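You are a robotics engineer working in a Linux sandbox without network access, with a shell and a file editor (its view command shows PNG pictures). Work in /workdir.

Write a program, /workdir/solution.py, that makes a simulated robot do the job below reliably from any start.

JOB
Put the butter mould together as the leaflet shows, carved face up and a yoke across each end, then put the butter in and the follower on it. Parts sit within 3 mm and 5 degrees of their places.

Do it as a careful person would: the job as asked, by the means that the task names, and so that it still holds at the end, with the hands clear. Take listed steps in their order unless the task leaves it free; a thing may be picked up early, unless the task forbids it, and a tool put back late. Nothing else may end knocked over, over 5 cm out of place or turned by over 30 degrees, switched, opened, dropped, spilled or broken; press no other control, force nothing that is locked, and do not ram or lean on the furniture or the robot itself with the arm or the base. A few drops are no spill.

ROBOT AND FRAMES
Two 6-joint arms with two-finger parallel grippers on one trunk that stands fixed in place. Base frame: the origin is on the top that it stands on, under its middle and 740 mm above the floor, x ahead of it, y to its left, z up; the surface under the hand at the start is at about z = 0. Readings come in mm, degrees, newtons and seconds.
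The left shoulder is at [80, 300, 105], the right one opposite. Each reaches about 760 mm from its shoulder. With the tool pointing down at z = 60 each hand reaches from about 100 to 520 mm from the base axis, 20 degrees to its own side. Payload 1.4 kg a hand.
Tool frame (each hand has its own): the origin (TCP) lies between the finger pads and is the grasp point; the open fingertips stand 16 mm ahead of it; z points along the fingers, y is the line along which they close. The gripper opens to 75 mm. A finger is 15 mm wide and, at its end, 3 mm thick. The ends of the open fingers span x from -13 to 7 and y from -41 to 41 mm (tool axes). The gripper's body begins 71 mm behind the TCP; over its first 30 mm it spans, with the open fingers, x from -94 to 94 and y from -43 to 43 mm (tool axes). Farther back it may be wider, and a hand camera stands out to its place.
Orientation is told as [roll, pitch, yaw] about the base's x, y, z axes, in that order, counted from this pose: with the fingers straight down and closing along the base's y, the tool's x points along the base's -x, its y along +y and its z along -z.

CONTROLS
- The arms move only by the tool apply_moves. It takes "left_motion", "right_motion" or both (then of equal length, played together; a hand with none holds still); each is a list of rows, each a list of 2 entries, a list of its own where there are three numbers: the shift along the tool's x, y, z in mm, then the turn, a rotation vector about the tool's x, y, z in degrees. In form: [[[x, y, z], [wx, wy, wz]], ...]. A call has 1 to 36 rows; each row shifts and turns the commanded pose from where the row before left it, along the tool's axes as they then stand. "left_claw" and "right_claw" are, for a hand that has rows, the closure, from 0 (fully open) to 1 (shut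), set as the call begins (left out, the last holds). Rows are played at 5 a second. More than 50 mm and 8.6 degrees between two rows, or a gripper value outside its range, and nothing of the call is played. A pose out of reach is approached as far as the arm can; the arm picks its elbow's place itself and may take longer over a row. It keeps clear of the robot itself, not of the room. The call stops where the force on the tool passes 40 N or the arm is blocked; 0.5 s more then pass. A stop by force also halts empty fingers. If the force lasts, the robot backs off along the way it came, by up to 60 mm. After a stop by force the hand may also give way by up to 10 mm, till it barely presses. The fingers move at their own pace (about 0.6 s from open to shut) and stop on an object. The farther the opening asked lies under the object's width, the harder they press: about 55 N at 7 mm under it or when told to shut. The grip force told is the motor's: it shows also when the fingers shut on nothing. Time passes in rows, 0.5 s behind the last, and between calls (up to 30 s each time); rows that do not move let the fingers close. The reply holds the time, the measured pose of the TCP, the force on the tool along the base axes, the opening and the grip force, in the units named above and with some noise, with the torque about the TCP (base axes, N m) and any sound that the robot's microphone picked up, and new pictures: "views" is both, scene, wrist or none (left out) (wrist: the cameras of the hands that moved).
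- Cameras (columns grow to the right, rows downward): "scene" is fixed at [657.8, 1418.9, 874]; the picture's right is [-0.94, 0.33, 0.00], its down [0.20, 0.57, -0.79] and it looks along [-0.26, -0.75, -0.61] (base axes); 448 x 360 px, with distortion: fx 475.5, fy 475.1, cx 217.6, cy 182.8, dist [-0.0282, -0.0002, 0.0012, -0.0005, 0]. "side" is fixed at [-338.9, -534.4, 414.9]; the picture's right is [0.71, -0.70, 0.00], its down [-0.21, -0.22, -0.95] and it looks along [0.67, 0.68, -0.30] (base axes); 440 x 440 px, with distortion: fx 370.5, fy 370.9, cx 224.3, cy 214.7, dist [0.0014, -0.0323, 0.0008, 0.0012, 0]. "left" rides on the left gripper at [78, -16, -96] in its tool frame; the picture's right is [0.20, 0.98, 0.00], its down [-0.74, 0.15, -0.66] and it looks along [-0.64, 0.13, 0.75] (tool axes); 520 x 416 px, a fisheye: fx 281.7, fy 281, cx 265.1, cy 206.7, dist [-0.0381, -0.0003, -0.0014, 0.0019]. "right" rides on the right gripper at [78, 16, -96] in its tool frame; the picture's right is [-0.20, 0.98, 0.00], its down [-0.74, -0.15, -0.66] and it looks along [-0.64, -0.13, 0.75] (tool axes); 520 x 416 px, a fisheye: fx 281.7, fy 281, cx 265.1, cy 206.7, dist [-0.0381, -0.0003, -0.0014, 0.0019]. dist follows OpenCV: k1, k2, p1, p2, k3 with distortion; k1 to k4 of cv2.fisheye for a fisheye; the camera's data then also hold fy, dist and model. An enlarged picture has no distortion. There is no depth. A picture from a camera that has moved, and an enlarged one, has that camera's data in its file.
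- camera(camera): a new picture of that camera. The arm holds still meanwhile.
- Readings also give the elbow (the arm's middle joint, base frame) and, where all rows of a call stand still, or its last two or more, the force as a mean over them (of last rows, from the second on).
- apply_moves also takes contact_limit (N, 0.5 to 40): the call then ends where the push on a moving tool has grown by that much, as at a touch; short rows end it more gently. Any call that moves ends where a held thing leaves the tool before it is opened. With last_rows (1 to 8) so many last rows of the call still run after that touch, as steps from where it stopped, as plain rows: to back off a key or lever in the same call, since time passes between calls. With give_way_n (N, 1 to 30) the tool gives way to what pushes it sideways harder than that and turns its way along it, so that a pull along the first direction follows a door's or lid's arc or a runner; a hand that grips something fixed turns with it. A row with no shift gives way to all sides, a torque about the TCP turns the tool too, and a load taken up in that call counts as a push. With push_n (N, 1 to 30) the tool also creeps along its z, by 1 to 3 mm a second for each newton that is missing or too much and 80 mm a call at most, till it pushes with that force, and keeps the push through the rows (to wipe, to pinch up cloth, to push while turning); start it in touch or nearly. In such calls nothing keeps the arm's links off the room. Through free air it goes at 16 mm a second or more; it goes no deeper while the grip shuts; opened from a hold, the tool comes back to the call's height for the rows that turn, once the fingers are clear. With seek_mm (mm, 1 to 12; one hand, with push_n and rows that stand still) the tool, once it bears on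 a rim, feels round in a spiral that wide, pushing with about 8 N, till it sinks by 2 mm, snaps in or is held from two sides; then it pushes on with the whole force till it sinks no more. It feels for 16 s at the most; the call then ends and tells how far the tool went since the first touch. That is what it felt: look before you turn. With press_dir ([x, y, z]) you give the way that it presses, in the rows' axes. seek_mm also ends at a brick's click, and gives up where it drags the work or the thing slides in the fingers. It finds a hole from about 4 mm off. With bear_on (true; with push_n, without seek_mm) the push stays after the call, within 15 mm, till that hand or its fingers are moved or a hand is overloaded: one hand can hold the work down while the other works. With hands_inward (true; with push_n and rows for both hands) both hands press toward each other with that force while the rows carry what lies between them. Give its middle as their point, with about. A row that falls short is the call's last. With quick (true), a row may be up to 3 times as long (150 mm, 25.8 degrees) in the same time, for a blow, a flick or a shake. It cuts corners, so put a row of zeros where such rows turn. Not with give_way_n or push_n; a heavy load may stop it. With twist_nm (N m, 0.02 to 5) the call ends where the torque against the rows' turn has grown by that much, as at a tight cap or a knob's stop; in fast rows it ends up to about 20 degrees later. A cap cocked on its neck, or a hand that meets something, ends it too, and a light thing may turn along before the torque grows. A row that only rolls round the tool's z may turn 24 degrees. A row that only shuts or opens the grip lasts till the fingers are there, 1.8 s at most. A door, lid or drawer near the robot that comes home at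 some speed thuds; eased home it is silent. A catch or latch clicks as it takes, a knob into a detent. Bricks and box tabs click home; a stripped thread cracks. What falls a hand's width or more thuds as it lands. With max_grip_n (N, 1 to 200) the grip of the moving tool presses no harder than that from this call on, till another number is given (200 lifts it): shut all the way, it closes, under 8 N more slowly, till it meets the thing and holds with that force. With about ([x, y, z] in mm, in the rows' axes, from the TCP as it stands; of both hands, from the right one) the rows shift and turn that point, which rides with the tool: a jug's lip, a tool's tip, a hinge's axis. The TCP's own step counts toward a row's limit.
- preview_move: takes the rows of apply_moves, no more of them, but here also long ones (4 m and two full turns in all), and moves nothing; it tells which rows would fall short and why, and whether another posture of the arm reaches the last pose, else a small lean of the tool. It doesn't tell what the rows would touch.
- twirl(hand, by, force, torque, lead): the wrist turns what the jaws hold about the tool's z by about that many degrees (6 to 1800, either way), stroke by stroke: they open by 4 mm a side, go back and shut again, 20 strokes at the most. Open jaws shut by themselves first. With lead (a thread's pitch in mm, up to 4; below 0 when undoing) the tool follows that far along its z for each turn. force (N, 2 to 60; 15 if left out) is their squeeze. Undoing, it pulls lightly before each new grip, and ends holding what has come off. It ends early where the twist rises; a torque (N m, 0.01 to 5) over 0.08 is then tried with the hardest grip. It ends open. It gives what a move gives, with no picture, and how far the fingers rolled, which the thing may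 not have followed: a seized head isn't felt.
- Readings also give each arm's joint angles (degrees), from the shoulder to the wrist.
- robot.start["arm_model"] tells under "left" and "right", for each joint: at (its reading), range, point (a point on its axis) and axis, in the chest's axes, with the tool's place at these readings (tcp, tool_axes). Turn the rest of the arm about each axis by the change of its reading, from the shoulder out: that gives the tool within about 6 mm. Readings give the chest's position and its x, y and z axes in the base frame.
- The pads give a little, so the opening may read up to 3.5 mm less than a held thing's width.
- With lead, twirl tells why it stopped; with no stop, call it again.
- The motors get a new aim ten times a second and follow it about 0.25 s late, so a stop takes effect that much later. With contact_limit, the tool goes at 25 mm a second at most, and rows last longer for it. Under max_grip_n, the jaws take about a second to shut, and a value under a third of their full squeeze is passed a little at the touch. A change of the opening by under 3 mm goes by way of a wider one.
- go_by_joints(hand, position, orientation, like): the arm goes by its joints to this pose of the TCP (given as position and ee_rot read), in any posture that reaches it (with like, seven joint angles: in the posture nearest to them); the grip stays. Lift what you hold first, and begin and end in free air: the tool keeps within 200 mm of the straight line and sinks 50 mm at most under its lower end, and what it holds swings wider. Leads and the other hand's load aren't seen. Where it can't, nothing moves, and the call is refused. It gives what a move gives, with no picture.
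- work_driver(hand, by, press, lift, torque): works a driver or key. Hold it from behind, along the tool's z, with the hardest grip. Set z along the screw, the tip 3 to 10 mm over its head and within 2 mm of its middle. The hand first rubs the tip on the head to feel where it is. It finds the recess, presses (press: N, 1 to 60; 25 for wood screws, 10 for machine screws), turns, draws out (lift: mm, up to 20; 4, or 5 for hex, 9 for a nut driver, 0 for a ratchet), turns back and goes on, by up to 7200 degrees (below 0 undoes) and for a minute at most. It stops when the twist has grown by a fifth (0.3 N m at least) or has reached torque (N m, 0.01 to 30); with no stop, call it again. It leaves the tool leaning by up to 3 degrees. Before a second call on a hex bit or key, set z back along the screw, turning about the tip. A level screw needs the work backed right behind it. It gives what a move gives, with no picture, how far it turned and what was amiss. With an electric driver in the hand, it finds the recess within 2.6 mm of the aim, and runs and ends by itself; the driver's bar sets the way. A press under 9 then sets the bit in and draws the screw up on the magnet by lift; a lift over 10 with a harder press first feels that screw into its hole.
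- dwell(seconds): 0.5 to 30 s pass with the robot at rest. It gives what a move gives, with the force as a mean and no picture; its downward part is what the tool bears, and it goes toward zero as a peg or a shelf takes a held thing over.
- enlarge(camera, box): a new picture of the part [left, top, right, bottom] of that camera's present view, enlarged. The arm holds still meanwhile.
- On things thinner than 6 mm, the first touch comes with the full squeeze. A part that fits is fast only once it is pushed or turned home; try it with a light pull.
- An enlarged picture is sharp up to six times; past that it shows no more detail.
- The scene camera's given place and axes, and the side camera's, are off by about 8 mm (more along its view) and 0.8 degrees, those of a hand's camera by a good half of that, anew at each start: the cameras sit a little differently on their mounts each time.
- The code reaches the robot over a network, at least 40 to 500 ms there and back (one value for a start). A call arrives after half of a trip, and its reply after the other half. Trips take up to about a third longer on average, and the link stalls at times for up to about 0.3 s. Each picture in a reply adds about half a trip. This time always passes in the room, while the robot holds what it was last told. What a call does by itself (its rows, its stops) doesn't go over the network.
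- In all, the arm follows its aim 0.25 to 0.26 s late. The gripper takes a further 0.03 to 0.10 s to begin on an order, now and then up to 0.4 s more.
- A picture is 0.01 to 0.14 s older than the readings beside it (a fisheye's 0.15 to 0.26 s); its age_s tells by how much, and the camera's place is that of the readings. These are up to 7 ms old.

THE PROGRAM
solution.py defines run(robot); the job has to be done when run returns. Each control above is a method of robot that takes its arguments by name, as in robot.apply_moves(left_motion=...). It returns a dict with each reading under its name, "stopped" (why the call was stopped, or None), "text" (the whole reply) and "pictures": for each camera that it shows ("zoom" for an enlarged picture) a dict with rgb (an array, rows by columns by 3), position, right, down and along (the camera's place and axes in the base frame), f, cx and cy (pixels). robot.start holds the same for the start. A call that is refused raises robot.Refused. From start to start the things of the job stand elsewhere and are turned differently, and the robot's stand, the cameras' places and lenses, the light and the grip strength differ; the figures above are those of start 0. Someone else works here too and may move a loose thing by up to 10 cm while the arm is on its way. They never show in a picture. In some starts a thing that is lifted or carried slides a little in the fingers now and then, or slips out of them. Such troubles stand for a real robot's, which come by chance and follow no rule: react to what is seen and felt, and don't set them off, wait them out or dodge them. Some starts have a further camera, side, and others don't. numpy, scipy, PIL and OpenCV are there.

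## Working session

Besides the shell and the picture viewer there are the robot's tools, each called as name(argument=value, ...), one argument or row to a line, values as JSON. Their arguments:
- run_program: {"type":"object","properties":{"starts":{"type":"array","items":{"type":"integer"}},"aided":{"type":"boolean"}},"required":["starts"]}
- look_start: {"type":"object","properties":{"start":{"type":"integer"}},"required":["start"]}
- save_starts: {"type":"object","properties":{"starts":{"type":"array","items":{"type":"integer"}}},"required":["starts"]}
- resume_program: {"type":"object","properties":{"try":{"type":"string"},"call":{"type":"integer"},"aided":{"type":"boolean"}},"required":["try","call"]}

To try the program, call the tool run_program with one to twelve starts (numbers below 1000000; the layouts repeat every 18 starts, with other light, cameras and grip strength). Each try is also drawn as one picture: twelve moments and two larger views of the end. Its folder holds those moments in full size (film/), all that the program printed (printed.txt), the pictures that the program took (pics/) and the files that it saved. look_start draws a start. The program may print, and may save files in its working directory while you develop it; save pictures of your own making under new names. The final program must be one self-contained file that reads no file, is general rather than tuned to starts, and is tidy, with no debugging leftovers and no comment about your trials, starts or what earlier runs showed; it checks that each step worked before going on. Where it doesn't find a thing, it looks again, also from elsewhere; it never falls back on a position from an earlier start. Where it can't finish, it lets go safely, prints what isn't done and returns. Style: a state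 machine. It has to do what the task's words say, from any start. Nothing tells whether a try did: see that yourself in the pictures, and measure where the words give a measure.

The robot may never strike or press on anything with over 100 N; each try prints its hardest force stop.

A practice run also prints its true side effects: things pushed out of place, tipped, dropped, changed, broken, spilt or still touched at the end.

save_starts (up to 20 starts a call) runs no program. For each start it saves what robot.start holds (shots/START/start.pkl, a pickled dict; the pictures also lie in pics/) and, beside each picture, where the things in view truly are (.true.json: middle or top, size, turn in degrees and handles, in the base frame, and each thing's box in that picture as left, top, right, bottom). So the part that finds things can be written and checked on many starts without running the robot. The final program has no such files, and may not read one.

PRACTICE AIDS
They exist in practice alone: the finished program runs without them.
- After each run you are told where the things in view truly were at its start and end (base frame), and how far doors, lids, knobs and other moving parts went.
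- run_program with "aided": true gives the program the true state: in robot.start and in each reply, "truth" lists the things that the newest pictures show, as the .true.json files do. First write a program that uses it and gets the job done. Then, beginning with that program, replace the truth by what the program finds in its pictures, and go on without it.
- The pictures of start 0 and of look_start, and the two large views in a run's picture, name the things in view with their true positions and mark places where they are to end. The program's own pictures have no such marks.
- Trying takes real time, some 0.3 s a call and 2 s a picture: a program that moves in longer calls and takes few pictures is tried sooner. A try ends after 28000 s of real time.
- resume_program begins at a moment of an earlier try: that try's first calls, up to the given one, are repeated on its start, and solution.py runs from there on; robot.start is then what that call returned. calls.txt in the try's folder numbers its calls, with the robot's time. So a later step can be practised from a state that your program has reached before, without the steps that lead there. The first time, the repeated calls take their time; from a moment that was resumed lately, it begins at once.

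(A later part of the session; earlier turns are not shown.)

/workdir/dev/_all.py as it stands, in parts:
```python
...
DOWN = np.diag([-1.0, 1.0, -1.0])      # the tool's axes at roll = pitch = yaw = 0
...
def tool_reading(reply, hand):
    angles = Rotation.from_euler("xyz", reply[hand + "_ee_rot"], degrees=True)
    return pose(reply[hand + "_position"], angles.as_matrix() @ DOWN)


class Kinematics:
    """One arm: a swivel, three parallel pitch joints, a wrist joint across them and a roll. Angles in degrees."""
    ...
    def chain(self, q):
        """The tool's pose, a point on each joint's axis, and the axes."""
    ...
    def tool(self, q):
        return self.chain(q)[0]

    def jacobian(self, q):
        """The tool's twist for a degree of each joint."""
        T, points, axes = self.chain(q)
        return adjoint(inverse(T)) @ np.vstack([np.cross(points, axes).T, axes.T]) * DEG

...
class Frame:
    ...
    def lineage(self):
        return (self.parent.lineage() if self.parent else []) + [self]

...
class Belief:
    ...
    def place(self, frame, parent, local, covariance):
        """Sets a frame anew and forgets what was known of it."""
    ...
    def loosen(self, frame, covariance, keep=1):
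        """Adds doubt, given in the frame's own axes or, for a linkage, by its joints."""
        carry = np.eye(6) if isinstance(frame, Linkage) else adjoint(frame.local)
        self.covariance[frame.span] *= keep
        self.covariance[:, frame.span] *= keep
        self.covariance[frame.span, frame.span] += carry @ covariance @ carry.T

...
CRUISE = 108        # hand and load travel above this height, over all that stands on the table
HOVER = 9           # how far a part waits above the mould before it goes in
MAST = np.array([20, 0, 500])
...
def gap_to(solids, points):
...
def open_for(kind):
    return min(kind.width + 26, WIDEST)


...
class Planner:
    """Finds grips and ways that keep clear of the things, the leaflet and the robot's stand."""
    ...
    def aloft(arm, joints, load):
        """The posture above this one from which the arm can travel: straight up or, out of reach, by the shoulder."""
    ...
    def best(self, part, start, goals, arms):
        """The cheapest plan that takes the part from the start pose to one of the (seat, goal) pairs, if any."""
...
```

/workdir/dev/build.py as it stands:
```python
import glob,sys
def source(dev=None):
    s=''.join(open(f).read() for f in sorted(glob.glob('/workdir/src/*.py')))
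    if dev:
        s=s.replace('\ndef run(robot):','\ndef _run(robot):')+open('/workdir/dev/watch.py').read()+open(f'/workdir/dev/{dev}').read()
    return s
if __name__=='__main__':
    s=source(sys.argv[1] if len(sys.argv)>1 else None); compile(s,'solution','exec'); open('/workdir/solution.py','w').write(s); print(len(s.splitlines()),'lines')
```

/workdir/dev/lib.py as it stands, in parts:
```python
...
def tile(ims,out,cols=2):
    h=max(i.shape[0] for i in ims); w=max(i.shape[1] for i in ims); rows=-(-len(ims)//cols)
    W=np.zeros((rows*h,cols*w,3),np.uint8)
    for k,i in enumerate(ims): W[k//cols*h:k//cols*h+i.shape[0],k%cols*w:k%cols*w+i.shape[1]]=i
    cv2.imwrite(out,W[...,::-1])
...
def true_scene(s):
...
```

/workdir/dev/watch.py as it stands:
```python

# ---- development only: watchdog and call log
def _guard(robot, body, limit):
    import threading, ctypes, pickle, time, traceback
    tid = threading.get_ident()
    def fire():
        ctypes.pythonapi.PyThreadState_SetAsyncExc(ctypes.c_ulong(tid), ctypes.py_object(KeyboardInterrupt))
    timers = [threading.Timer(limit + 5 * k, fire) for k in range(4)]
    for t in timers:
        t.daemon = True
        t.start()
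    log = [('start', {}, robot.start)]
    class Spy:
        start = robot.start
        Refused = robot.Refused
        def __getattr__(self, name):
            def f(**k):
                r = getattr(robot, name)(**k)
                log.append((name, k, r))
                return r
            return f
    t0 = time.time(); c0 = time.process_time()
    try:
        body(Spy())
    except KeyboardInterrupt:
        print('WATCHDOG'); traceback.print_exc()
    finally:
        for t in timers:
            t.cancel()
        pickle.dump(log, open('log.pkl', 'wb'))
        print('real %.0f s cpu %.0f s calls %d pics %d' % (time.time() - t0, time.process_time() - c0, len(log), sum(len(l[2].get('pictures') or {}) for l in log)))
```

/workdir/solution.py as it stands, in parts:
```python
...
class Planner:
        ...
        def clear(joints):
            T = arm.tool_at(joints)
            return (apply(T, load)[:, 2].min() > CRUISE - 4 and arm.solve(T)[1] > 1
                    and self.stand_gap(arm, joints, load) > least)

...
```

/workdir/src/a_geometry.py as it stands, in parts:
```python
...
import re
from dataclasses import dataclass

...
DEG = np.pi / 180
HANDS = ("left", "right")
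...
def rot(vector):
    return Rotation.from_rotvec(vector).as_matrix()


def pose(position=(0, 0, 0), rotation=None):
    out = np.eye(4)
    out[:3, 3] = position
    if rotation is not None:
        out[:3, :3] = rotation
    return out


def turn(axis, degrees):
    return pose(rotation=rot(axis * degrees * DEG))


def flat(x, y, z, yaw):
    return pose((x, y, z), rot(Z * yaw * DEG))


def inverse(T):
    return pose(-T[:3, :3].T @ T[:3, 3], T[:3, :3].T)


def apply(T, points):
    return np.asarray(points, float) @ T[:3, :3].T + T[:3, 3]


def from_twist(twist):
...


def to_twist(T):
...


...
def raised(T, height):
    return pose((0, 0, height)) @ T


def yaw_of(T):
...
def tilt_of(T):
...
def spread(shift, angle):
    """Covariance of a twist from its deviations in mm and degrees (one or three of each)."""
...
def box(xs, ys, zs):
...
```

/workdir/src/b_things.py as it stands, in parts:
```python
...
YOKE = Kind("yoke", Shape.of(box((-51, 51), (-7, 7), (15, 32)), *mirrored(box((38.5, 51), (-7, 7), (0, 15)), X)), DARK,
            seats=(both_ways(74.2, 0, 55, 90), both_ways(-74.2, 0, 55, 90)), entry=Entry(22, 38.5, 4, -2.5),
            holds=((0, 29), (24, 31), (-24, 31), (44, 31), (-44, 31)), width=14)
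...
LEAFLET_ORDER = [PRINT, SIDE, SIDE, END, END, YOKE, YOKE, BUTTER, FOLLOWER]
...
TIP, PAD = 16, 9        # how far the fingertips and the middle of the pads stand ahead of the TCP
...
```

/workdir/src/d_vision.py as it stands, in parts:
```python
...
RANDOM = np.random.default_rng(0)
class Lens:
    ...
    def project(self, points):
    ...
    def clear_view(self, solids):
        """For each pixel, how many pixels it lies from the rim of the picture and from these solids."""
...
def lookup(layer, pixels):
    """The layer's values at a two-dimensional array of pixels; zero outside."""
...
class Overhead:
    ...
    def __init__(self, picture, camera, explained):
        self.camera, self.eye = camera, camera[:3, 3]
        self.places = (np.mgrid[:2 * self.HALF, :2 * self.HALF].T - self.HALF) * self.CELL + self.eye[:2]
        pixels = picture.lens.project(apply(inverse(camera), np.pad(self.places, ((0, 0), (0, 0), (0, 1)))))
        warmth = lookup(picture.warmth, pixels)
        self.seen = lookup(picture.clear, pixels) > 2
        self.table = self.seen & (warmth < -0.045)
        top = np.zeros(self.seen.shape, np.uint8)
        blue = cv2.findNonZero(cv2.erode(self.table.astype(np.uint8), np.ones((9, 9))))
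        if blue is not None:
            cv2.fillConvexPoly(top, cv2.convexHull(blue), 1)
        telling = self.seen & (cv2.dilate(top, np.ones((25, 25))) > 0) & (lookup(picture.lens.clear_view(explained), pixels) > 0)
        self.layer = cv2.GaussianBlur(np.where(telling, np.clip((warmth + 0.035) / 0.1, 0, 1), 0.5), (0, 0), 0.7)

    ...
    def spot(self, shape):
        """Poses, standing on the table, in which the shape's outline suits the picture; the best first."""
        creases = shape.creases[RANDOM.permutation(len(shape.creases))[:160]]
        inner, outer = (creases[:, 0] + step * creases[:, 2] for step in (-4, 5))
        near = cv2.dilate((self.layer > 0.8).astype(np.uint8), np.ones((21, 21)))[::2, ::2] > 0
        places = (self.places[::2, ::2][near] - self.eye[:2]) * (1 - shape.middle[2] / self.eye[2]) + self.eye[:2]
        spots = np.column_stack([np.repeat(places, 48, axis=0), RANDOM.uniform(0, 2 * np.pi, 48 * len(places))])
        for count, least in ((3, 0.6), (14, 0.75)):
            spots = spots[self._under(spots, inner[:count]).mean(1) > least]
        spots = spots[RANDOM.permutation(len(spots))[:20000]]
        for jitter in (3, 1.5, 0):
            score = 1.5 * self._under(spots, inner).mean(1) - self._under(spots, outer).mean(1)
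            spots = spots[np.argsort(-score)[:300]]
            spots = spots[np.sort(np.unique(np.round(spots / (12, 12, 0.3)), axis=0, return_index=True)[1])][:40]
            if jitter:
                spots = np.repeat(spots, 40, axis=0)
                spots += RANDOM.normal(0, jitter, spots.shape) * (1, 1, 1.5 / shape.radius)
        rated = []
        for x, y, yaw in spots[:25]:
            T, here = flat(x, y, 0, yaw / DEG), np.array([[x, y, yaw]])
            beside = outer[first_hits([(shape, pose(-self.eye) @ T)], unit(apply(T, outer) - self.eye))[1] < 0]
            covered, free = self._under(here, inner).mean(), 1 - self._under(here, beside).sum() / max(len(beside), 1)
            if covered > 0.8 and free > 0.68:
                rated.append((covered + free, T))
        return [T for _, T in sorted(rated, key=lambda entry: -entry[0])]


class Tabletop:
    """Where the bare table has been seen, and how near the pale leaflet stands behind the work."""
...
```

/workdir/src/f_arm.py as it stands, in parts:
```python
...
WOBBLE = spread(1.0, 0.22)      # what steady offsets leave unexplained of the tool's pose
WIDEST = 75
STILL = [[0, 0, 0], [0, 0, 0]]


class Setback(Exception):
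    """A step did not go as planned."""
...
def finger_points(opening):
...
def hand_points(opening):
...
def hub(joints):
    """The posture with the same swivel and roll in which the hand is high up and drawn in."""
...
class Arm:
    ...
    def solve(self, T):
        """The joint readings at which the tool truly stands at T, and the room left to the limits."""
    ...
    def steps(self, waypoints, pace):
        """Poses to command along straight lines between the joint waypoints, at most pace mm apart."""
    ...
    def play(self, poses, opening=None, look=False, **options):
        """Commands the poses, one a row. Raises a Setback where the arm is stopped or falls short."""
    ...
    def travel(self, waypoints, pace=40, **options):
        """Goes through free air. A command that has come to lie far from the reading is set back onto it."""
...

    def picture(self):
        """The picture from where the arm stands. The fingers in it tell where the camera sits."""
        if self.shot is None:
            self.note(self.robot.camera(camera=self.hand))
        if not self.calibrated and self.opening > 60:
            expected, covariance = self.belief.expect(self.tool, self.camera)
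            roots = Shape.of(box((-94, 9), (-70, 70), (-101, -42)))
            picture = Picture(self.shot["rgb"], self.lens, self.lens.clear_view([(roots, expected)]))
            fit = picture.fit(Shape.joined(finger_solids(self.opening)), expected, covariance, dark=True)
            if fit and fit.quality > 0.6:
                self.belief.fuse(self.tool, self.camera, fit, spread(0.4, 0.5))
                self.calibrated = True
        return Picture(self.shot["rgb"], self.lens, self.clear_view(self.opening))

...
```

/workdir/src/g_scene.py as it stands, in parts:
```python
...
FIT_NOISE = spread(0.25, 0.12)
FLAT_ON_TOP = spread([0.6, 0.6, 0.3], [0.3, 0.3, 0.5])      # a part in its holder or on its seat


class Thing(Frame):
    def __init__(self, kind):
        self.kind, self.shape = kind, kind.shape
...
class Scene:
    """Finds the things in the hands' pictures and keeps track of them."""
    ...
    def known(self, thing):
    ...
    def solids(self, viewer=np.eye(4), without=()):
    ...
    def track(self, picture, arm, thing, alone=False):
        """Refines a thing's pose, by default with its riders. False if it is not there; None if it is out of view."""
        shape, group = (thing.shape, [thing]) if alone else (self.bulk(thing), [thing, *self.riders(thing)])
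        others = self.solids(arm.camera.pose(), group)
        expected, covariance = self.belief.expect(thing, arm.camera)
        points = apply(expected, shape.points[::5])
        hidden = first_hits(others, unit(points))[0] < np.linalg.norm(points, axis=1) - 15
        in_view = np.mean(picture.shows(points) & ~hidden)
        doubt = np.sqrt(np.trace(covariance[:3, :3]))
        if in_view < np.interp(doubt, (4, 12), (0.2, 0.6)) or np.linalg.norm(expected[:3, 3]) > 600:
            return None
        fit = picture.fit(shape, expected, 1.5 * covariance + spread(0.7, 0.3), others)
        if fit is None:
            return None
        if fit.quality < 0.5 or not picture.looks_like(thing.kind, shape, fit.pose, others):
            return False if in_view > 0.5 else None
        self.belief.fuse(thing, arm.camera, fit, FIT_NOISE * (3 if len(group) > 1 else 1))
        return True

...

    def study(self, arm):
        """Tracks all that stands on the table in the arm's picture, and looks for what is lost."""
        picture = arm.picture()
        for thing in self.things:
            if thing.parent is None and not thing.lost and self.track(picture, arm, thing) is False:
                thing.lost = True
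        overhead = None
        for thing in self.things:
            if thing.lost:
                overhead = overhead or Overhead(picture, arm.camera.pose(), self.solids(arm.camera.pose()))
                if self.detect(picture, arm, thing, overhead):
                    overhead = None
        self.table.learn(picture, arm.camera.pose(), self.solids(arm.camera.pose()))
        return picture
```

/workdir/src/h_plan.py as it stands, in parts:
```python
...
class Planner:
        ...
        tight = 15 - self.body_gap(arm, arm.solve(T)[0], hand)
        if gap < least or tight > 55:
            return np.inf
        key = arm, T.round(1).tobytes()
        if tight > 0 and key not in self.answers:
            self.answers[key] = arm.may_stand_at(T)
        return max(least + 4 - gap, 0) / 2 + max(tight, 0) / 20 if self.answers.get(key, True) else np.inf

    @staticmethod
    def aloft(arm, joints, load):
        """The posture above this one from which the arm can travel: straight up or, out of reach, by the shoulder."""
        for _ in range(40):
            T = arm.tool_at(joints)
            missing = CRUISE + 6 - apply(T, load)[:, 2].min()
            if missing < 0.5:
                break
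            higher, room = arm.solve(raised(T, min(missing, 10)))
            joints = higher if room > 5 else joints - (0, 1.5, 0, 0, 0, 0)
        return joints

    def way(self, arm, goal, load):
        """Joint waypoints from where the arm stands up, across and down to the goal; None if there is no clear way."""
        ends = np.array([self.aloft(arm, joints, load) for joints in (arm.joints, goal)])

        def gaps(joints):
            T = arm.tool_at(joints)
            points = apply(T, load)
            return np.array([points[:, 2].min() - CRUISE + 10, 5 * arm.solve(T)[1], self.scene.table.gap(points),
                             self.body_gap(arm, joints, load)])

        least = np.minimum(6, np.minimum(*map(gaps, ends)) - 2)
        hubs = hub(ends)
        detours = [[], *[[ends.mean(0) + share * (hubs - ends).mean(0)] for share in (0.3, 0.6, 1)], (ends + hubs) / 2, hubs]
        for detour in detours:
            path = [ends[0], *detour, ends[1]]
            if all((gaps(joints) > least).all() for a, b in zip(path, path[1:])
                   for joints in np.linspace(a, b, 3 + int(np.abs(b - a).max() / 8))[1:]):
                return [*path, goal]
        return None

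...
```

```bash
cd /workdir; python3 - <<'E'
p='src/f_arm.py'; s=open(p).read()
s=s.replace('''WIDEST = 75
STILL = [[0, 0, 0], [0, 0, 0]]
''','''FRICTION = np.array([0.17, 0.28, 0.3, 0.45, 0.5, 0.55])    # degrees by which a moving joint trails its command
WIDEST = 75
''')
s=s.replace('''    def picture(self):''','''    def glide(self, targets, pace=8, **options):
        """Leads the tool along straight lines through the poses, each joint commanded ahead by its friction."""
        joints, here, poses = self.joints, self.tool.pose(), []
        lead = np.clip(self.kinematics.solve(self.command)[0] - joints, -FRICTION, FRICTION)
        for target in targets:
            twist = to_twist(inverse(here) @ target)
            count = 1 + int(max(np.linalg.norm(twist[:3]), 2 * np.linalg.norm(twist[3:]) / DEG) / pace)
            for share in np.linspace(0, 1, count + 1)[1:]:
                following, room = self.solve(here @ from_twist(share * twist))
                if room < -3:
                    raise Setback(f"the {self.hand} arm cannot reach that far")
                lead, joints = np.clip(lead + 3 * (following - joints), -FRICTION, FRICTION), following
                poses.append(self.kinematics.tool(np.clip(joints + lead, *(self.kinematics.limits + (0.3, -0.3)).T)))
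            here = target
        self.play(poses, **options)

    def settle(self, T, **options):
        """Comes to rest at the pose by a dying tremor, which leaves no joint stuck short of its command."""
        tremor = np.outer(np.linspace(3, 0.5, 12) * (-1) ** np.arange(12), 1.2 * FRICTION)
        joints = np.clip(self.solve(T)[0] + np.pad(tremor, ((0, 2), (0, 0))), *(self.kinematics.limits + (0.3, -0.3)).T)
        self.play([*self.steps([self.kinematics.solve(self.command)[0], joints[0]], 15), *map(self.kinematics.tool, joints[1:])], **options)
        self.command = self.command @ from_twist(0.7 * to_twist(inverse(self.command) @ self.reading))

    def grip(self, opening, squeeze=200):
        self.play([self.command] * 3, opening, max_grip_n=squeeze)

    def load(self):
        """Points on the hand and on what it holds, in the tool's axes."""
        held = [apply(self.held.local, np.vstack([self.held.shape.corners, self.held.shape.points[::12]]))] if self.held else []
        return np.vstack([hand_points(self.opening), *held])

    def picture(self):''')
open(p,'w').write(s)

p='src/d_vision.py'; s=open(p).read()
s=s.replace('''        telling = self.seen & (cv2.dilate(top,''','''        self.top = top > 0
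        telling = self.seen & (cv2.dilate(top,''')
s=s.replace('''np.ones((21, 21)))[::2, ::2] > 0
''','''np.ones((21, 21)))[::2, ::2] > 0
        near &= self.top[::2, ::2]
''')
open(p,'w').write(s)

p='src/g_scene.py'; s=open(p).read()
s=s.replace('''FLAT_ON_TOP = spread([0.6, 0.6, 0.3], [0.3, 0.3, 0.5])      # a part in its holder or on its seat
''','''FLAT_ON_TOP = spread([0.6, 0.6, 0.3], [0.3, 0.3, 0.5])      # a part in its holder or on its seat
NUDGED = spread([1.5, 1.5, 0], [0, 0, 0.8])                 # a thing on the table after it was touched
SHIFTED = spread([9, 9, 0], [0, 0, 6])                      # one that has been pushed
ASTRAY = spread(4, 5)                                       # a part that has slid in the hand or missed its seat
''')
a=s.index("        fit = picture.fit(shape, expected, 1.5 * covariance"); b=s.index("        if fit.quality < 0.5 or")
s=s[:a]+'''        covariance = 1.5 * covariance + spread(0.7, 0.3)
        fit = picture.fit(shape, expected, covariance, others)
        if fit is None:
            return None
        if fit.quality < 0.8:
            leeway = ASTRAY if thing.parent else SHIFTED
            second = picture.fit(shape, expected, covariance + leeway, others)
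            if second and second.quality > max(fit.quality + 0.08, 0.55):
                fit = second
                self.belief.loosen(thing, leeway)
'''+s[b:]
s=s.replace('''    def study(self, arm):
        """Tracks all that stands on the table in the arm's picture, and looks for what is lost."""
        picture = arm.picture()
''','''    def attach(self, thing, parent, doubt):
        """From now on the thing moves with this parent."""
        self.belief.place(thing, parent, inverse(parent.pose()) @ thing.pose() if parent else thing.pose(), doubt)

    def study(self, arm):
        """Tracks all that stands on the table in the arm's picture, and looks for what is lost."""
        picture = arm.picture()
''')
open(p,'w').write(s)
E
cat > src/i_search.py <<'E'


# ---------------------------------------------------------------- searching

NARROW = 8      # the opening at which the fingers hide least


class Lookout:
    """Picks the viewpoints that show most of the places where a lost thing may be."""

    def __init__(self, scene, planner):
        self.scene, self.planner = scene, planner
        self.cells = box(np.arange(20, 600, 40), np.arange(-660, 900, 40), (15,))
        distance = np.min([np.linalg.norm(self.cells[:, :2] - arm.kinematics.foot[:2], axis=1) for arm in scene.arms], axis=0)
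        self.likely = ((distance > 90) * np.interp(distance, (520, 680), (1, 0)) * np.interp(self.cells[:, 0], (20, 140), (0.3, 1))
                       * np.interp(self.cells[:, 1], (-560, -400), (0.3, 1)))
        self.interest = self.likely.copy()

    def suspect(self, place):
        """Starts afresh, around the place where a thing was last."""
        self.interest = 0.05 * self.likely + np.exp(-0.5 * (np.linalg.norm(self.cells[:, :2] - place[:2], axis=1) / 80) ** 2)

    def _viewpoints(self, arm, count=9000):
        foot, hand = arm.kinematics.foot, hand_points(NARROW)
        bearing, radius = RANDOM.uniform(-100, 100, count) * DEG, RANDOM.uniform(200, 480, count)
        tools = np.tile(np.eye(4), (count, 1, 1))
        tools[:, :3, 3] = np.column_stack([foot[0] + radius * np.cos(bearing), foot[1] + radius * np.sin(bearing), RANDOM.uniform(130, 330, count)])
        tools[:, :3, :3] = rot(RANDOM.normal(0, 0.45, (count, 3)) * (1, 1, 0)) @ rot(np.outer(RANDOM.uniform(-np.pi, np.pi, count), Z)) @ DOWN
        joints, room = arm.solve(tools)
        x, y, z = (tools[:, :3] @ np.pad(hand[ConvexHull(hand).vertices], ((0, 0), (0, 1)), constant_values=1).T).transpose(1, 0, 2)
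        good = ((room > 6) & (z.min(1) > CRUISE + 15) & ((x - 0.3 * z).max(1) < Tabletop.BACK - 40) & ((y * np.sign(foot[1])).min(1) > -120)
                & (np.hypot(x - foot[0], y - foot[1]).min(1) > 110) & (np.hypot(x - MAST[0], y - MAST[1]).min(1) > 130))
        return joints[good], tools[good] @ arm.camera.local

    def _sight(self, arm, cameras):
        """How well each camera would show a thing on each cell, from 0 to 1."""
        points = (self.cells - cameras[:, None, :3, 3]) @ cameras[:, :3, :3]
        distance = np.linalg.norm(points, axis=2)
        margin = lookup(arm.clear_view(NARROW), arm.lens.project(points)) * distance / arm.lens.focal[0]
        steepness = cameras[:, 2, 3, None] / distance
        return np.minimum(margin / 70, 1) ** 2 * np.interp(distance, (450, 600), (1, 0)) * np.interp(steepness, (0.5, 0.7), (0, 1))

    def next_view(self, active):
        """An arm and its way to a viewpoint; None if there is none."""
        options = []
        for arm in self.scene.arms:
            joints, cameras = self._viewpoints(arm)
            sight = self._sight(arm, cameras)
            worth = sight @ self.interest / (1 + np.abs(joints - arm.joints).max(1) / 250) * (1 if arm is active else 0.5)
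            options += [(worth[i], arm, joints[i], sight[i]) for i in np.argsort(-worth)[:15]]
        for _, arm, joints, sight in sorted(options, key=lambda option: -option[0]):
            way = self.planner.way(arm, joints, arm.load())
            if way:
                self.interest *= 1 - 0.85 * sight
                return arm, way
        return None
E
cat > src/j_job.py <<'E'


# ---------------------------------------------------------------- setting a part into its seat

class Fitting:
    """Brings a held part into its seat: toe first, then to the toe's wall, then heel down and home."""

    def __init__(self, scene, plan):
        self.scene, self.plan, self.arm, self.entry = scene, plan, plan.arm, plan.part.kind.entry
        self.way = 1
        room = self.arm.solve(self.waiting())[1]
        self.way = -1
        self.way = 1 if room > self.arm.solve(self.waiting())[1] else -1

    def seat(self):
        return self.scene.base.pose() @ self.plan.goal

    def aim(self, height, tilt=0, along=0, across=0, yaw=0):
        """The tool's pose with the part's toe so high above its seat."""
        toe = pose((self.way * self.entry.toe, 0, 0))
        part = self.seat() @ flat(self.way * along, across, height, yaw) @ toe @ turn(Y, self.way * tilt) @ inverse(toe)
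        return part @ inverse(self.plan.part.local)

    def waiting(self):
        return self.aim(self.entry.sink + HOVER, self.entry.tilt, -self.entry.back)

    def heights(self):
        """Of toe and heel above the seat."""
        ends = np.outer((1, -1), X) * self.way * self.entry.toe
        return apply(inverse(self.seat()) @ self.plan.part.pose(), ends)[:, 2]

    def lower(self, height, tilt, along, slack):
        """Goes down to this height, feeling its way sideways where the part is held up. Tells whether it got there."""
        heel = height + 2 * self.entry.toe * np.sin(tilt * DEG)
        self.arm.glide([self.aim(height, tilt, along)], 3)
        for sway in (1.3, 2.2, 3):
            if (self.heights() - (height, heel)).max() < slack:
                return True
            self.arm.glide([self.aim(height, tilt, along, side * sway) for side in (1, -1, 0)], 1)
        return (self.heights() - (height, heel)).max() < slack

    def run(self):
        entry = self.entry
        bite = 1.2 * entry.toe * np.sin(entry.tilt * DEG)
        height = entry.sink - bite
        self.lower(height, entry.tilt, -entry.back, 0.5 * bite)
        self.arm.glide([self.aim(height, entry.tilt, entry.back / 2), self.aim(height, 0, entry.back / 2)], 2)
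        bottom = entry.drop or -2.5
        for height in np.linspace(height, bottom, 2 + int((height - bottom) / 9))[1:]:
            if not self.lower(height, 0, 0, max(2.5, 1.8 - height)):
                raise Setback(f"the {self.plan.part.kind.name} did not go in")


# ---------------------------------------------------------------- the job

class State(Enum):
    SEARCH, CHOOSE, APPROACH, GRIP, CARRY, INSERT, SET_DOWN, RELEASE, INSPECT, RECOVER, FINISH, DONE = range(12)


class Job:
    """Each state is a method that does one step, checks it and names the next state."""

    def __init__(self, robot):
        self.robot, self.scene = robot, Scene(robot)
        self.planner = Planner(self.scene)
        self.lookout = Lookout(self.scene, self.planner)
        self.arm, self.plan = self.scene.arms[0], None
        self.looks = self.setbacks = self.attempts = 0
        for arm in self.scene.arms:
            self.scene.study(arm)

    def run(self):
        state = State.SEARCH
        for _ in range(400):
            try:
                state = getattr(self, state.name.lower())()
            except (Setback, self.robot.Refused) as trouble:
                print(f"{state.name.lower()}: {trouble}")
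                self.setbacks += 1
                state = State.DONE if state is State.FINISH else State.RECOVER if self.setbacks < 25 else State.FINISH
            if state is State.DONE:
                return

    # ------------------------------------------------------------ helpers

    def go(self, arm, joints, **options):
        way = self.planner.way(arm, joints, arm.load())
        if way is None:
            raise Setback(f"there is no clear way for the {arm.hand} arm")
        arm.travel(way, **options)

    def park(self, arm):
        rest = hub(np.array([55 * np.sign(arm.kinematics.foot[1]) * arm.kinematics.signs[0], 0, 0, 0, 0, 0]))
        if np.abs(arm.joints - rest).max() > 5:
            self.go(arm, rest)

    def use(self, arm):
        self.arm = arm
        for other in self.scene.arms:
            if other is not arm:
                self.park(other)

    def waiting_parts(self):
        """The parts of the kind that the leaflet has next."""
        for kind in LEAFLET_ORDER:
            parts = [thing for thing in self.scene.things if thing.kind is kind and thing.seat is None]
            if parts:
                return parts
        return []

    def missing(self, thing):
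        """Notes that a thing, or what it stands in, is not where it was."""
        gone = next(link for link in thing.lineage() if isinstance(link, Thing))
        gone.lost, self.looks = True, 0
        self.lookout.suspect(gone.pose()[:3, 3])
        return State.SEARCH

    def check_hold(self, picture):
        """Measures anew how the part sits in the hand."""
        part = self.arm.held
        self.scene.belief.loosen(part, spread([2, 0.2, 2], [0.3, 2, 0.3]))
        if abs(self.arm.opening - part.kind.width + 1.5) > 4 or not self.scene.track(picture, self.arm, part):
            raise Setback(f"the {part.kind.name} is not in the hand as it should be")

    # ------------------------------------------------------------ states

    def search(self):
        if not any(thing.lost for thing in self.scene.things) or self.looks >= 24:
            return State.CHOOSE
        self.looks += 1
        view = self.lookout.next_view(self.arm)
        if view:
            self.use(view[0])
            self.arm.travel(view[1], opening=NARROW, look=True)
            self.scene.study(self.arm)
        return State.SEARCH

    def choose(self):
        parts = [part for part in self.waiting_parts() if self.scene.known(part)]
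        self.plan = self.planner.choose(parts) if parts and self.scene.known(self.scene.base) else None
        self.attempts = 0
        return State.APPROACH if self.plan else State.FINISH

    def approach(self):
        arm, part, scene = self.plan.arm, self.plan.part, self.scene
        self.use(arm)
        before = part.pose()
        above = self.planner.aloft(arm, arm.solve(before @ self.plan.grip)[0], hand_points(WIDEST))
        self.go(arm, above, opening=open_for(part.kind), look=True)
        scene.study(arm)
        if not scene.known(part):
            return self.missing(part)
        if np.linalg.norm(part.pose()[:3, 3] - before[:3, 3]) > 20:
            return State.CHOOSE
        self.plan = self.planner.best(part, part.pose(), [(self.plan.seat, self.plan.goal)], [arm])
        return State.GRIP if self.plan else State.CHOOSE

    def grip(self):
        arm, part, scene, kind = self.arm, self.plan.part, self.scene, self.plan.part.kind
        lift = part.shape.high[2] + 8 - apply(self.plan.grip, finger_points(kind.width))[:, 2].min()
        arm.travel([arm.solve(raised(part.pose() @ self.plan.grip, lift))[0]], 25, look=True)
        picture = arm.picture()
        if part.parent:
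            scene.track(picture, arm, part.parent)
            scene.belief.loosen(part, spread([2, 0, 0], [1, 0, 0]))
        if not scene.track(picture, arm, part):
            return self.missing(part)
        taking = part.pose() @ self.plan.grip
        arm.glide([raised(taking, lift - 3), taking], 7)
        arm.grip(0, kind.squeeze)
        if abs(arm.opening - kind.width + 1.5) > 3.5:
            raise Setback(f"the fingers did not close on the {kind.name}")
        if part.parent:
            scene.belief.loosen(part.parent, NUDGED)
        scene.attach(part, arm.tool, spread(2, 2))
        arm.held, part.seat = part, None
        arm.glide([raised(arm.tool.pose(), 24)], 7)
        return State.CARRY

    def carry(self):
        arm, scene = self.arm, self.scene
        if self.plan.seat is None:
            return State.SET_DOWN
        fitting = Fitting(scene, self.plan)
        self.go(arm, self.planner.aloft(arm, arm.solve(fitting.waiting())[0], arm.load()), look=True)
        picture = arm.picture()
        self.check_hold(picture)
        if not scene.track(picture, arm, scene.base):
            scene.base.lost = True
            scene.study(arm)
            if scene.base.lost:
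                return self.missing(scene.base)
            return State.CARRY
        return State.INSERT

    def insert(self):
        arm, scene = self.arm, self.scene
        fitting = Fitting(scene, self.plan)
        arm.travel([arm.solve(fitting.waiting())[0]], 25, look=True)
        picture = arm.picture()
        self.check_hold(picture)
        if not scene.track(picture, arm, scene.base):
            raise Setback("the base is not where it was")
        arm.settle(fitting.waiting())
        try:
            fitting.run()
        finally:
            scene.belief.loosen(scene.base, NUDGED)
        return State.RELEASE

    def set_down(self):
        arm, part = self.arm, self.plan.part
        self.go(arm, arm.solve(raised(self.plan.goal, 20) @ inverse(part.local))[0], look=True)
        self.check_hold(arm.picture())
        arm.glide([raised(self.plan.goal, -2) @ inverse(part.local)], 4)
        return State.RELEASE

    def release(self):
        arm, part, scene = self.arm, self.plan.part, self.scene
        tips = apply(arm.tool.pose(), finger_points(arm.opening))[:, 2].min()
        top = apply(part.pose(), part.shape.corners)[:, 2].max()
        arm.glide([arm.tool.pose()])
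        arm.grip(part.kind.width + (5 if part.kind is YOKE else 14))
        arm.held = None
        if self.plan.seat is None:
            scene.attach(part, None, spread([2, 2, 1], [0.5, 0.5, 2]))
        else:
            scene.belief.place(part, scene.base, self.plan.goal, spread(1.2, 1.5))
        arm.glide([raised(arm.tool.pose(), top - tips + 8)], 7)
        return State.CHOOSE if self.plan.seat is None else State.INSPECT

    def inspect(self):
        arm, part, scene = self.arm, self.plan.part, self.scene
        arm.travel([self.planner.aloft(arm, arm.solve(raised(arm.tool.pose(), 15))[0], arm.load())], opening=WIDEST, look=True)
        picture = arm.picture()
        scene.track(picture, arm, scene.base)
        seen = scene.track(picture, arm, part)
        error = to_twist(inverse(self.plan.goal) @ part.local)
        if not seen or np.linalg.norm(error[:3]) > 3 or np.linalg.norm(error[3:]) > 5 * DEG:
            print(f"the {part.kind.name} does not sit in its place")
        part.seat = self.plan.seat
        return State.CHOOSE

    def recover(self):
        arm = self.arm
        self.attempts += 1
        if arm.held and arm.opening > arm.held.kind.width - 6:
            if self.attempts > 3:
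                return State.FINISH
            if self.plan.seat is not None:
                fitting = Fitting(self.scene, self.plan)
                if np.linalg.norm((fitting.seat() - arm.held.pose())[:2, 3]) < 15:
                    arm.glide([raised(arm.tool.pose(), max(fitting.entry.sink + HOVER - fitting.heights().min(), 0))], 7)
            return State.CARRY
        if arm.held:
            part, arm.held = arm.held, None
            self.scene.attach(part, None, ASTRAY)
            return self.missing(part)
        if self.plan:
            self.planner.failures.append(self.plan)
        arm.grip(min(arm.opening + 20, WIDEST))
        arm.travel([self.planner.aloft(arm, arm.joints, arm.load())], 15)
        return State.SEARCH

    def finish(self):
        left = [thing.kind.name for thing in self.scene.things if thing.kind.seats and thing.seat is None]
        print("Not in place: " + ", ".join(left) if left else "The mould is together, with the butter and the follower in it.")
        for arm in self.scene.arms:
            self.park(arm)
        return State.DONE


def run(robot):
    Job(robot).run()
E
sed -i 's/^from dataclasses import dataclass/from dataclasses import dataclass\nfrom enum import Enum/' src/a_geometry.py
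cat > dev/trace.py <<'E'

import os as _os
np.set_printoptions(precision=1,suppress=True,linewidth=200)
_LOG=open('trace.txt','w'); _ST={'calls':0,'t':0,'pic':0}
def _say(*a): print('[%d %.0fs]'%(_ST['calls'],_ST['t']),*a,file=_LOG,flush=True)
def _tw(T): return to_twist(T)/[1,1,1,DEG,DEG,DEG]
def _wrap(cls,name,after):
    f=getattr(cls,name)
    def g(self,*a,**k):
        r=f(self,*a,**k); after(self,r,*a,**k); return r
    setattr(cls,name,g)
for _s in State:
    if _s is not State.DONE:
        def _mk(n):
            f=getattr(Job,n)
            def g(self):
                _say('==',n.upper(),self.plan.part.kind.name if self.plan and n not in('choose','search') else '')
                try: r=f(self)
                except Exception as e: _say('!!',type(e).__name__,str(e)[:300]); raise
                if n=='choose' and self.plan: p=self.plan; _say('plan',p.part.kind.name,p.arm.hand,'x %.0f lean %.0f seat %s cost %.1f'%(apply(p.grip,[0,0,PAD])[0],180-tilt_of(p.grip),p.seat,p.cost),p.part.pose()[:3,3])
                if n=='inspect': _say('sits',self.plan.part.kind.name,_tw(inverse(self.plan.goal)@self.plan.part.local))
                return r
            setattr(Job,n,g)
        _mk(_s.name.lower())
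_fits=[]
_wrap(Picture,'fit',lambda s,r,sh,e,*a,**k:_fits.append((r,e)))
_tr=Scene.track; _DUMP=[]
def _track(self,pic,arm,thing,*a,**k):
    _fits.clear(); r=_tr(self,pic,arm,thing,*a,**k)
    _DUMP.append((_ST['calls'],arm.hand,thing.kind.name,r,[(t.kind.name,inverse(arm.camera.pose())@t.pose()) for t in self.things if self.known(t)]))
    if _ST.get('study') and r is not False and len(_fits)<2: return r
    _say('  track',thing.kind.name,r,*['q%.2f %s'%(f.quality,_tw(inverse(e)@f.pose)) for f,e in _fits if f]); return r
Scene.track=_track
_sd=Scene.study
def _study(self,arm):
    _ST['study']=1; r=_sd(self,arm); _ST['study']=0; return r
Scene.study=_study
_wrap(Scene,'detect',lambda s,r,p,a,t,o,*x,**k:r and _say('  found',t.kind.name,t.pose()[:3,3],'%.0f tilt %.0f'%(yaw_of(t.pose()),tilt_of(t.pose()))))
_fi=Fitting.__init__
def _finit(self,*a): _fi(self,*a); _ST['fit']=self
Fitting.__init__=_finit
def _moved(tag):
    def f(self,r,T,*a,**k):
        T=T[-1] if isinstance(T,list) else T; F=_ST.get('fit'); e=self.tool.pose()@inverse(T)
        if self.held and F and F.plan.part is self.held and np.linalg.norm((F.seat()-self.held.pose())[:2,3])<20:
            want=inverse(F.seat())@T@self.held.local; got=inverse(F.seat())@self.held.pose()
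            _say('  ',tag,'want',_tw(want),'err',_tw(got)-_tw(want),'F',_ST['r'][self.hand+'_contact_force'],'w %.1f'%self.opening)
        else: _say('  ',tag,'err',self.tool.pose()[:3,3]-T[:3,3],_tw(e)[3:],'w %.1f'%self.opening)
    return f
_wrap(Arm,'glide',_moved('glide')); _wrap(Arm,'settle',_moved('settle'))
_wrap(Arm,'grip',lambda s,r,*a,**k:_say('   grip',a,'w %.1f'%s.opening,'N',_ST['r'][s.hand+'_grip_force']))
def _body(robot):
    class Count:
        start=robot.start; Refused=robot.Refused
        def __getattr__(s,n):
            def f(**k):
                r=getattr(robot,n)(**k); _ST['calls']+=1
                if 't' in r: _ST['t']=r['t']; _ST['r']=r
                for key in r:
                    if 'sound' in key or 'heard' in key: _say('  SOUND',r[key])
                return r
            return f
    try: _run(Count())
    finally:
        import pickle; pickle.dump(_DUMP,open('dump.pkl','wb'))
def run(robot):
    _guard(robot,_body,2400)
E
cat > dev/mock2.py <<'E'
"""kinematic mock with faked vision: checks the logic only"""
from lib import *
import build,os
os.chdir('/tmp'); M={}; exec(compile(build.source('trace.py'),'solution','exec'),M)
def go(s):
    st=pickle.load(open(f'/workdir/shots/{s}/start.pkl','rb')); TS=true_scene(s); job=[]
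    def study(self,arm):
        job[:]=[self]; self.n=getattr(self,'n',0)+1; self.table.limit=TS.table.limit; self.table.votes[:]=1
        if self.n>3:
            for t,u in zip(self.things,TS.things):
                if t.lost and t.local is None: self.belief.place(t,None,u.local,spread(1,1)); t.lost=False
    M['Scene'].study=study; M['Scene'].track=lambda *a,**k:True; M['Arm'].picture=lambda s:None; M['Arm'].may_stand_at=fake_oracle
    class R:
        Refused=RuntimeError; start=st; cmd={h:tool_reading(st,h) for h in HANDS}; w={h:75 for h in HANDS}; t=0; K={h:Kinematics(st,h) for h in HANDS}; pics=0; low=99
        def __getattr__(s,n):
            def f(**k):
                r=dict(st,stopped=None,text='every row is in reach',pictures={})
                for i,h in enumerate(HANDS):
                    if n=='apply_moves' and h+'_motion' in k:
                        assert 0<len(k[h+'_motion'])<=36; R.t+=len(k[h+'_motion'])/5+.8; R.pics+=k['views']=='wrist'
                        arm=job[0].arms[i]
                        if h+'_claw' in k:
                            s.w[h]=75*(1-k[h+'_claw'])
                            if s.w[h]==0: s.w[h]=min((t for t in job[0].things if t.kind.width),key=lambda t:np.linalg.norm(apply(t.pose(),(0,0,t.kind.holds[0][1]))-s.cmd[h][:3,3])).kind.width-1
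                        for a,b in k[h+'_motion']:
                            assert np.linalg.norm(a)<50 and np.linalg.norm(b)<8.6,(a,b)
                            s.cmd[h]=s.cmd[h]@from_twist(np.r_[a,np.array(b)*DEG]); room=s.K[h].solve(s.cmd[h])[1]
                            if room<0: print('  room',room.round(1),M['_ST']['calls'])
                            g=gap_to(job[0].solids(without=[t for t in job[0].things if np.linalg.norm((t.pose() if t.local is not None else np.eye(4))[:2,3]-s.cmd[h][:2,3])<55 and t.kind.width]),apply(s.cmd[h],hand_points(s.w[h])))
                            if g<-1.5: print('  gap',round(g,1),M['_ST']['calls'])
                    T=s.cmd[h]; r[h+'_position']=T[:3,3]; r[h+'_ee_rot']=Rotation.from_matrix(T[:3,:3]@DOWN).as_euler('xyz',degrees=True); r[h+'_grip_width']=s.w[h]; r['t']=R.t
                return r
            return f
    M['_ST']['calls']=0; M['run'](R()); print(s,'sim time %.0f'%R.t,'pics',R.pics)
for s in sys.argv[1:]: go(int(s))
E
timeout 500 python3 dev/mock2.py 0 1 2 3 4 5 15 2>&1 | tail -50
```

```text
real 0 s cpu 0 s calls 1 pics 4
Traceback (most recent call last):
  File "/workdir/dev/mock2.py", line 35, in <module>
    for s in sys.argv[1:]: go(int(s))
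                           ~~^^^^^^^^
  File "/workdir/dev/mock2.py", line 34, in go
    M['_ST']['calls']=0; M['run'](R()); print(s,'sim time %.0f'%R.t,'pics',R.pics)
                         ~~~~~~~~^^^^^
  File "solution", line 1560, in run
  File "solution", line 1486, in _guard
  File "solution", line 1556, in _body
  File "solution", line 1462, in _run
  File "solution", line 1264, in run
  File "solution", line 1511, in g
  File "solution", line 1321, in search
  File "solution", line 1289, in use
  File "solution", line 1283, in park
  File "solution", line 1278, in go
  File "solution", line 791, in travel
  File "solution", line 781, in play
  File "solution", line 1550, in f
  File "solution", line 1480, in f
  File "/workdir/dev/mock2.py", line 29, in f
    g=gap_to(job[0].solids(without=[t for t in job[0].things if np.linalg.norm((t.pose() if t.local is not None else np.eye(4))[:2,3]-s.cmd[h][:2,3])<55 and t.kind.width]),apply(s.cmd[h],hand_points(s.w[h])))
                                                                                ~~~~~~^^
  File "solution", line 593, in pose
ValueError: matmul: Input operand 0 does not have enough dimensions (has 0, gufunc core with signature (n?,k),(k,m?)->(n?,m?) requires 1)
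```

```bash
cd /workdir; sed -i 's/if np.linalg.norm((t.pose() if t.local is not None else np.eye(4))\[:2,3\]/if job[0].known(t) and np.linalg.norm(t.pose()[:2,3]/' dev/mock2.py; timeout 550 python3 dev/mock2.py $(seq 0 17) 2>&1 | grep -v '^real' | awk '{k=$1} k=="gap"||k=="room"{printf "%s", $0; next} {print}' | cut -c1-250 | tail -60
```

```text
Traceback (most recent call last):
  File "/workdir/dev/mock2.py", line 35, in <module>
    for s in sys.argv[1:]: go(int(s))
                           ~~^^^^^^^^
  File "/workdir/dev/mock2.py", line 34, in go
    M['_ST']['calls']=0; M['run'](R()); print(s,'sim time %.0f'%R.t,'pics',R.pics)
                         ~~~~~~~~^^^^^
  File "solution", line 1560, in run
  File "solution", line 1486, in _guard
  File "solution", line 1556, in _body
  File "solution", line 1462, in _run
  File "solution", line 1264, in run
  File "solution", line 1511, in g
  File "solution", line 1392, in insert
  File "solution", line 1503, in g
  File "solution", line 816, in settle
  File "solution", line 781, in play
  File "solution", line 1550, in f
  File "solution", line 1480, in f
  File "/workdir/dev/mock2.py", line 26, in f
    assert np.linalg.norm(a)<50 and np.linalg.norm(b)<8.6,(a,b)
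           ^^^^^^^^^^^^^^^^^^^^^^^^^^^^^^^^^^^^^^^^^^^^^^
AssertionError: ([-21.2094697632963, 14.668708468285956, -15.190085936488032], [-3.727254966579681, -6.928559416107601, 4.652840642852529])
```

```bash
cd /workdir; python3 - <<'E'
p='src/f_arm.py'; s=open(p).read()
s=s.replace('''        tremor = np.outer(np.linspace(3, 0.5, 12) * (-1) ** np.arange(12), 1.2 * FRICTION)
''','''        patterns = np.array(list(itertools.product((1, -1), repeat=6))) * FRICTION
        calmest = patterns[np.linalg.norm(patterns @ self.kinematics.jacobian(self.joints).T * (1, 1, 2, 90, 90, 90), axis=1).argmin()]
        tremor = np.outer(np.linspace(3.4, 0.7, 12) * (-1) ** np.arange(12), calmest)
''')
open(p,'w').write(s)
E
timeout 550 python3 dev/mock2.py $(seq 0 17) 2>&1 | grep -v '^real' | awk '{k=$1} k=="gap"||k=="room"{printf "%s", $0; next} {print}' | cut -c1-250 | tail -60
```

```text
The mould is together, with the butter and the follower in it.
0 sim time 327 pics 47
  gap -2.6 104  gap -2.6 104  gap -2.6 104The mould is together, with the butter and the follower in it.
1 sim time 352 pics 47
The mould is together, with the butter and the follower in it.
2 sim time 344 pics 47
The mould is together, with the butter and the follower in it.
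3 sim time 343 pics 47
  gap -2.0 13  gap -2.0 14The mould is together, with the butter and the follower in it.
4 sim time 332 pics 47
  gap -1.5 14carry: there is no clear way for the right arm
carry: there is no clear way for the right arm
carry: there is no clear way for the right arm
carry: there is no clear way for the right arm
Not in place: end board, follower, butter, yoke, yoke
finish: there is no clear way for the right arm
5 sim time 162 pics 24
approach: there is no clear way for the left arm
The mould is together, with the butter and the follower in it.
6 sim time 340 pics 47
  gap -1.9 122  gap -1.9 123  gap -2.5 124  gap -2.5 124  gap -2.5 124The mould is together, with the butter and the follower in it.
7 sim time 353 pics 47
  gap -1.8 104  gap -1.8 105  gap -1.8 106  gap -1.8 106  gap -1.8 106  gap -1.7 122  gap -1.7 123  gap -2.5 124  gap -2.5 124  gap -2.5 124The mould is together, with the butter and the follower in it.
8 sim time 348 pics 47
  gap -1.7 14  gap -1.7 15carry: there is no clear way for the left arm
carry: there is no clear way for the left arm
carry: there is no clear way for the left arm
carry: there is no clear way for the left arm
Not in place: follower
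9 sim time 336 pics 44
  gap -1.6 13  gap -1.6 121  gap -1.6 122  gap -1.8 123  gap -1.8 123  gap -1.8 123The mould is together, with the butter and the follower in it.
10 sim time 346 pics 47
The mould is together, with the butter and the follower in it.
11 sim time 358 pics 47
The mould is together, with the butter and the follower in it.
12 sim time 363 pics 47
  gap -1.8 121  gap -1.8 122  gap -1.8 123  gap -1.8 123  gap -1.8 123The mould is together, with the butter and the follower in it.
13 sim time 346 pics 47
The mould is together, with the butter and the follower in it.
14 sim time 358 pics 47
The mould is together, with the butter and the follower in it.
15 sim time 352 pics 50
  gap -1.6 14The mould is together, with the butter and the follower in it.
16 sim time 359 pics 47
  gap -1.6 13The mould is together, with the butter and the follower in it.
17 sim time 337 pics 47
```

```bash
cd /workdir; python3 - <<'E'
p='src/h_plan.py'; s=open(p).read()
a=s.index("        for detour in detours:"); b=s.index("    @staticmethod\n    def grips")
s=s[:a]+'''        tight = []
        for detour in detours:
            path = [ends[0], *detour, ends[1]]
            spare = np.min([gaps(joints) for a, b in zip(path, path[1:])
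                            for joints in np.linspace(a, b, 3 + int(np.abs(b - a).max() / 8))[1:]], axis=0) - least
            if spare.min() > 0:
                return [*path, goal]
            if spare[:3].min() > -4 and spare[3] > -30:
                tight.append((spare[3], [*path, goal]))
        return max(tight, key=lambda entry: entry[0])[1] if tight else None

'''+s[b:]
open(p,'w').write(s)
E
timeout 550 python3 dev/mock2.py 5 6 9 2>&1 | grep -v '^real' | awk '{k=$1} k=="gap"||k=="room"{printf "%s", $0; next} {print}' | cut -c1-250 | tail; python3 dev/build.py trace.py
```

```text
carry: there is no clear way for the right arm
carry: there is no clear way for the right arm
carry: there is no clear way for the right arm
Not in place: end board, follower, butter, yoke, yoke
finish: there is no clear way for the right arm
5 sim time 162 pics 24
The mould is together, with the butter and the follower in it.
6 sim time 331 pics 47
  gap -1.7 14  gap -1.7 15The mould is together, with the butter and the follower in it.
9 sim time 360 pics 47
1566 lines
```

```bash
cd /workdir; sed 's/^            if spare.min() > 0:/            _L.append((spare.round(),least.round(),ends.round()))\n&/' -i src/h_plan.py; echo "_L=[]" >> src/h_plan.py; sed 's/^for s in sys.argv.*/go(5); print(*M["_L"][-12:-6],sep="\\n")/' dev/mock2.py > dev/t3.py; timeout 100 python3 dev/t3.py | tail -12; sed -i '/_L.append/d;/^_L=\[\]/d' src/h_plan.py
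```

```text
(array([ 10., -20., 200.,  14.]), array([   6., -255.,    6.,    5.]), array([[  6., -78., 126.,  83.,  94.,  39.],
       [ 14.,   0.,  90.,  77.,  93.,  15.]]))
(array([ 10., -43., 200.,  15.]), array([   6., -255.,    6.,    5.]), array([[  6., -78., 126.,  83.,  94.,  39.],
       [ 14.,   0.,  90.,  77.,  93.,  15.]]))
(array([ 10., -51., 200.,  18.]), array([   6., -255.,    6.,    5.]), array([[  6., -78., 126.,  83.,  94.,  39.],
       [ 14.,   0.,  90.,  77.,  93.,  15.]]))
(array([ 10., -62., 184.,  22.]), array([   6., -255.,    6.,    5.]), array([[  6., -78., 126.,  83.,  94.,  39.],
       [ 14.,   0.,  90.,  77.,  93.,  15.]]))
(array([ 10., -51., 189.,  19.]), array([   6., -255.,    6.,    5.]), array([[  6., -78., 126.,  83.,  94.,  39.],
       [ 14.,   0.,  90.,  77.,  93.,  15.]]))
(array([ 10., -62., 179.,  23.]), array([   6., -255.,    6.,    5.]), array([[  6., -78., 126.,  83.,  94.,  39.],
       [ 14.,   0.,  90.,  77.,  93.,  15.]]))
```

```bash
cd /workdir; python3 - <<'E'
p='src/h_plan.py'; s=open(p).read()
s=s.replace('''travel: straight up or, out of reach, by the shoulder."""
        for _ in range(40):''','''travel. The fingers lean outward where they have to."""
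        for _ in range(40):''')
s=s.replace('''            joints = higher if room > 5 else joints - (0, 1.5, 0, 0, 0, 0)
''','''            if room < 4:
                higher, room = arm.solve(pose(T[:3, 3], rot(-3 * DEG * arm.kinematics.chain(joints)[2][1]) @ T[:3, :3]))
            joints = higher if room > min(arm.solve(T)[1], 4) - 0.1 else joints - (0, 1.5, 0, 0, 0, 0)
''')
open(p,'w').write(s)
E
timeout 550 python3 dev/mock2.py $(seq 0 17) 2>&1 | grep -v '^real\|sim time' | awk '{k=$1} k=="gap"{next} k=="room"{printf "%s", $0; next} {print}' | cut -c1-200 | sort | uniq -c;  python3 dev/build.py trace.py
```

```text
     18 The mould is together, with the butter and the follower in it.
1568 lines
```

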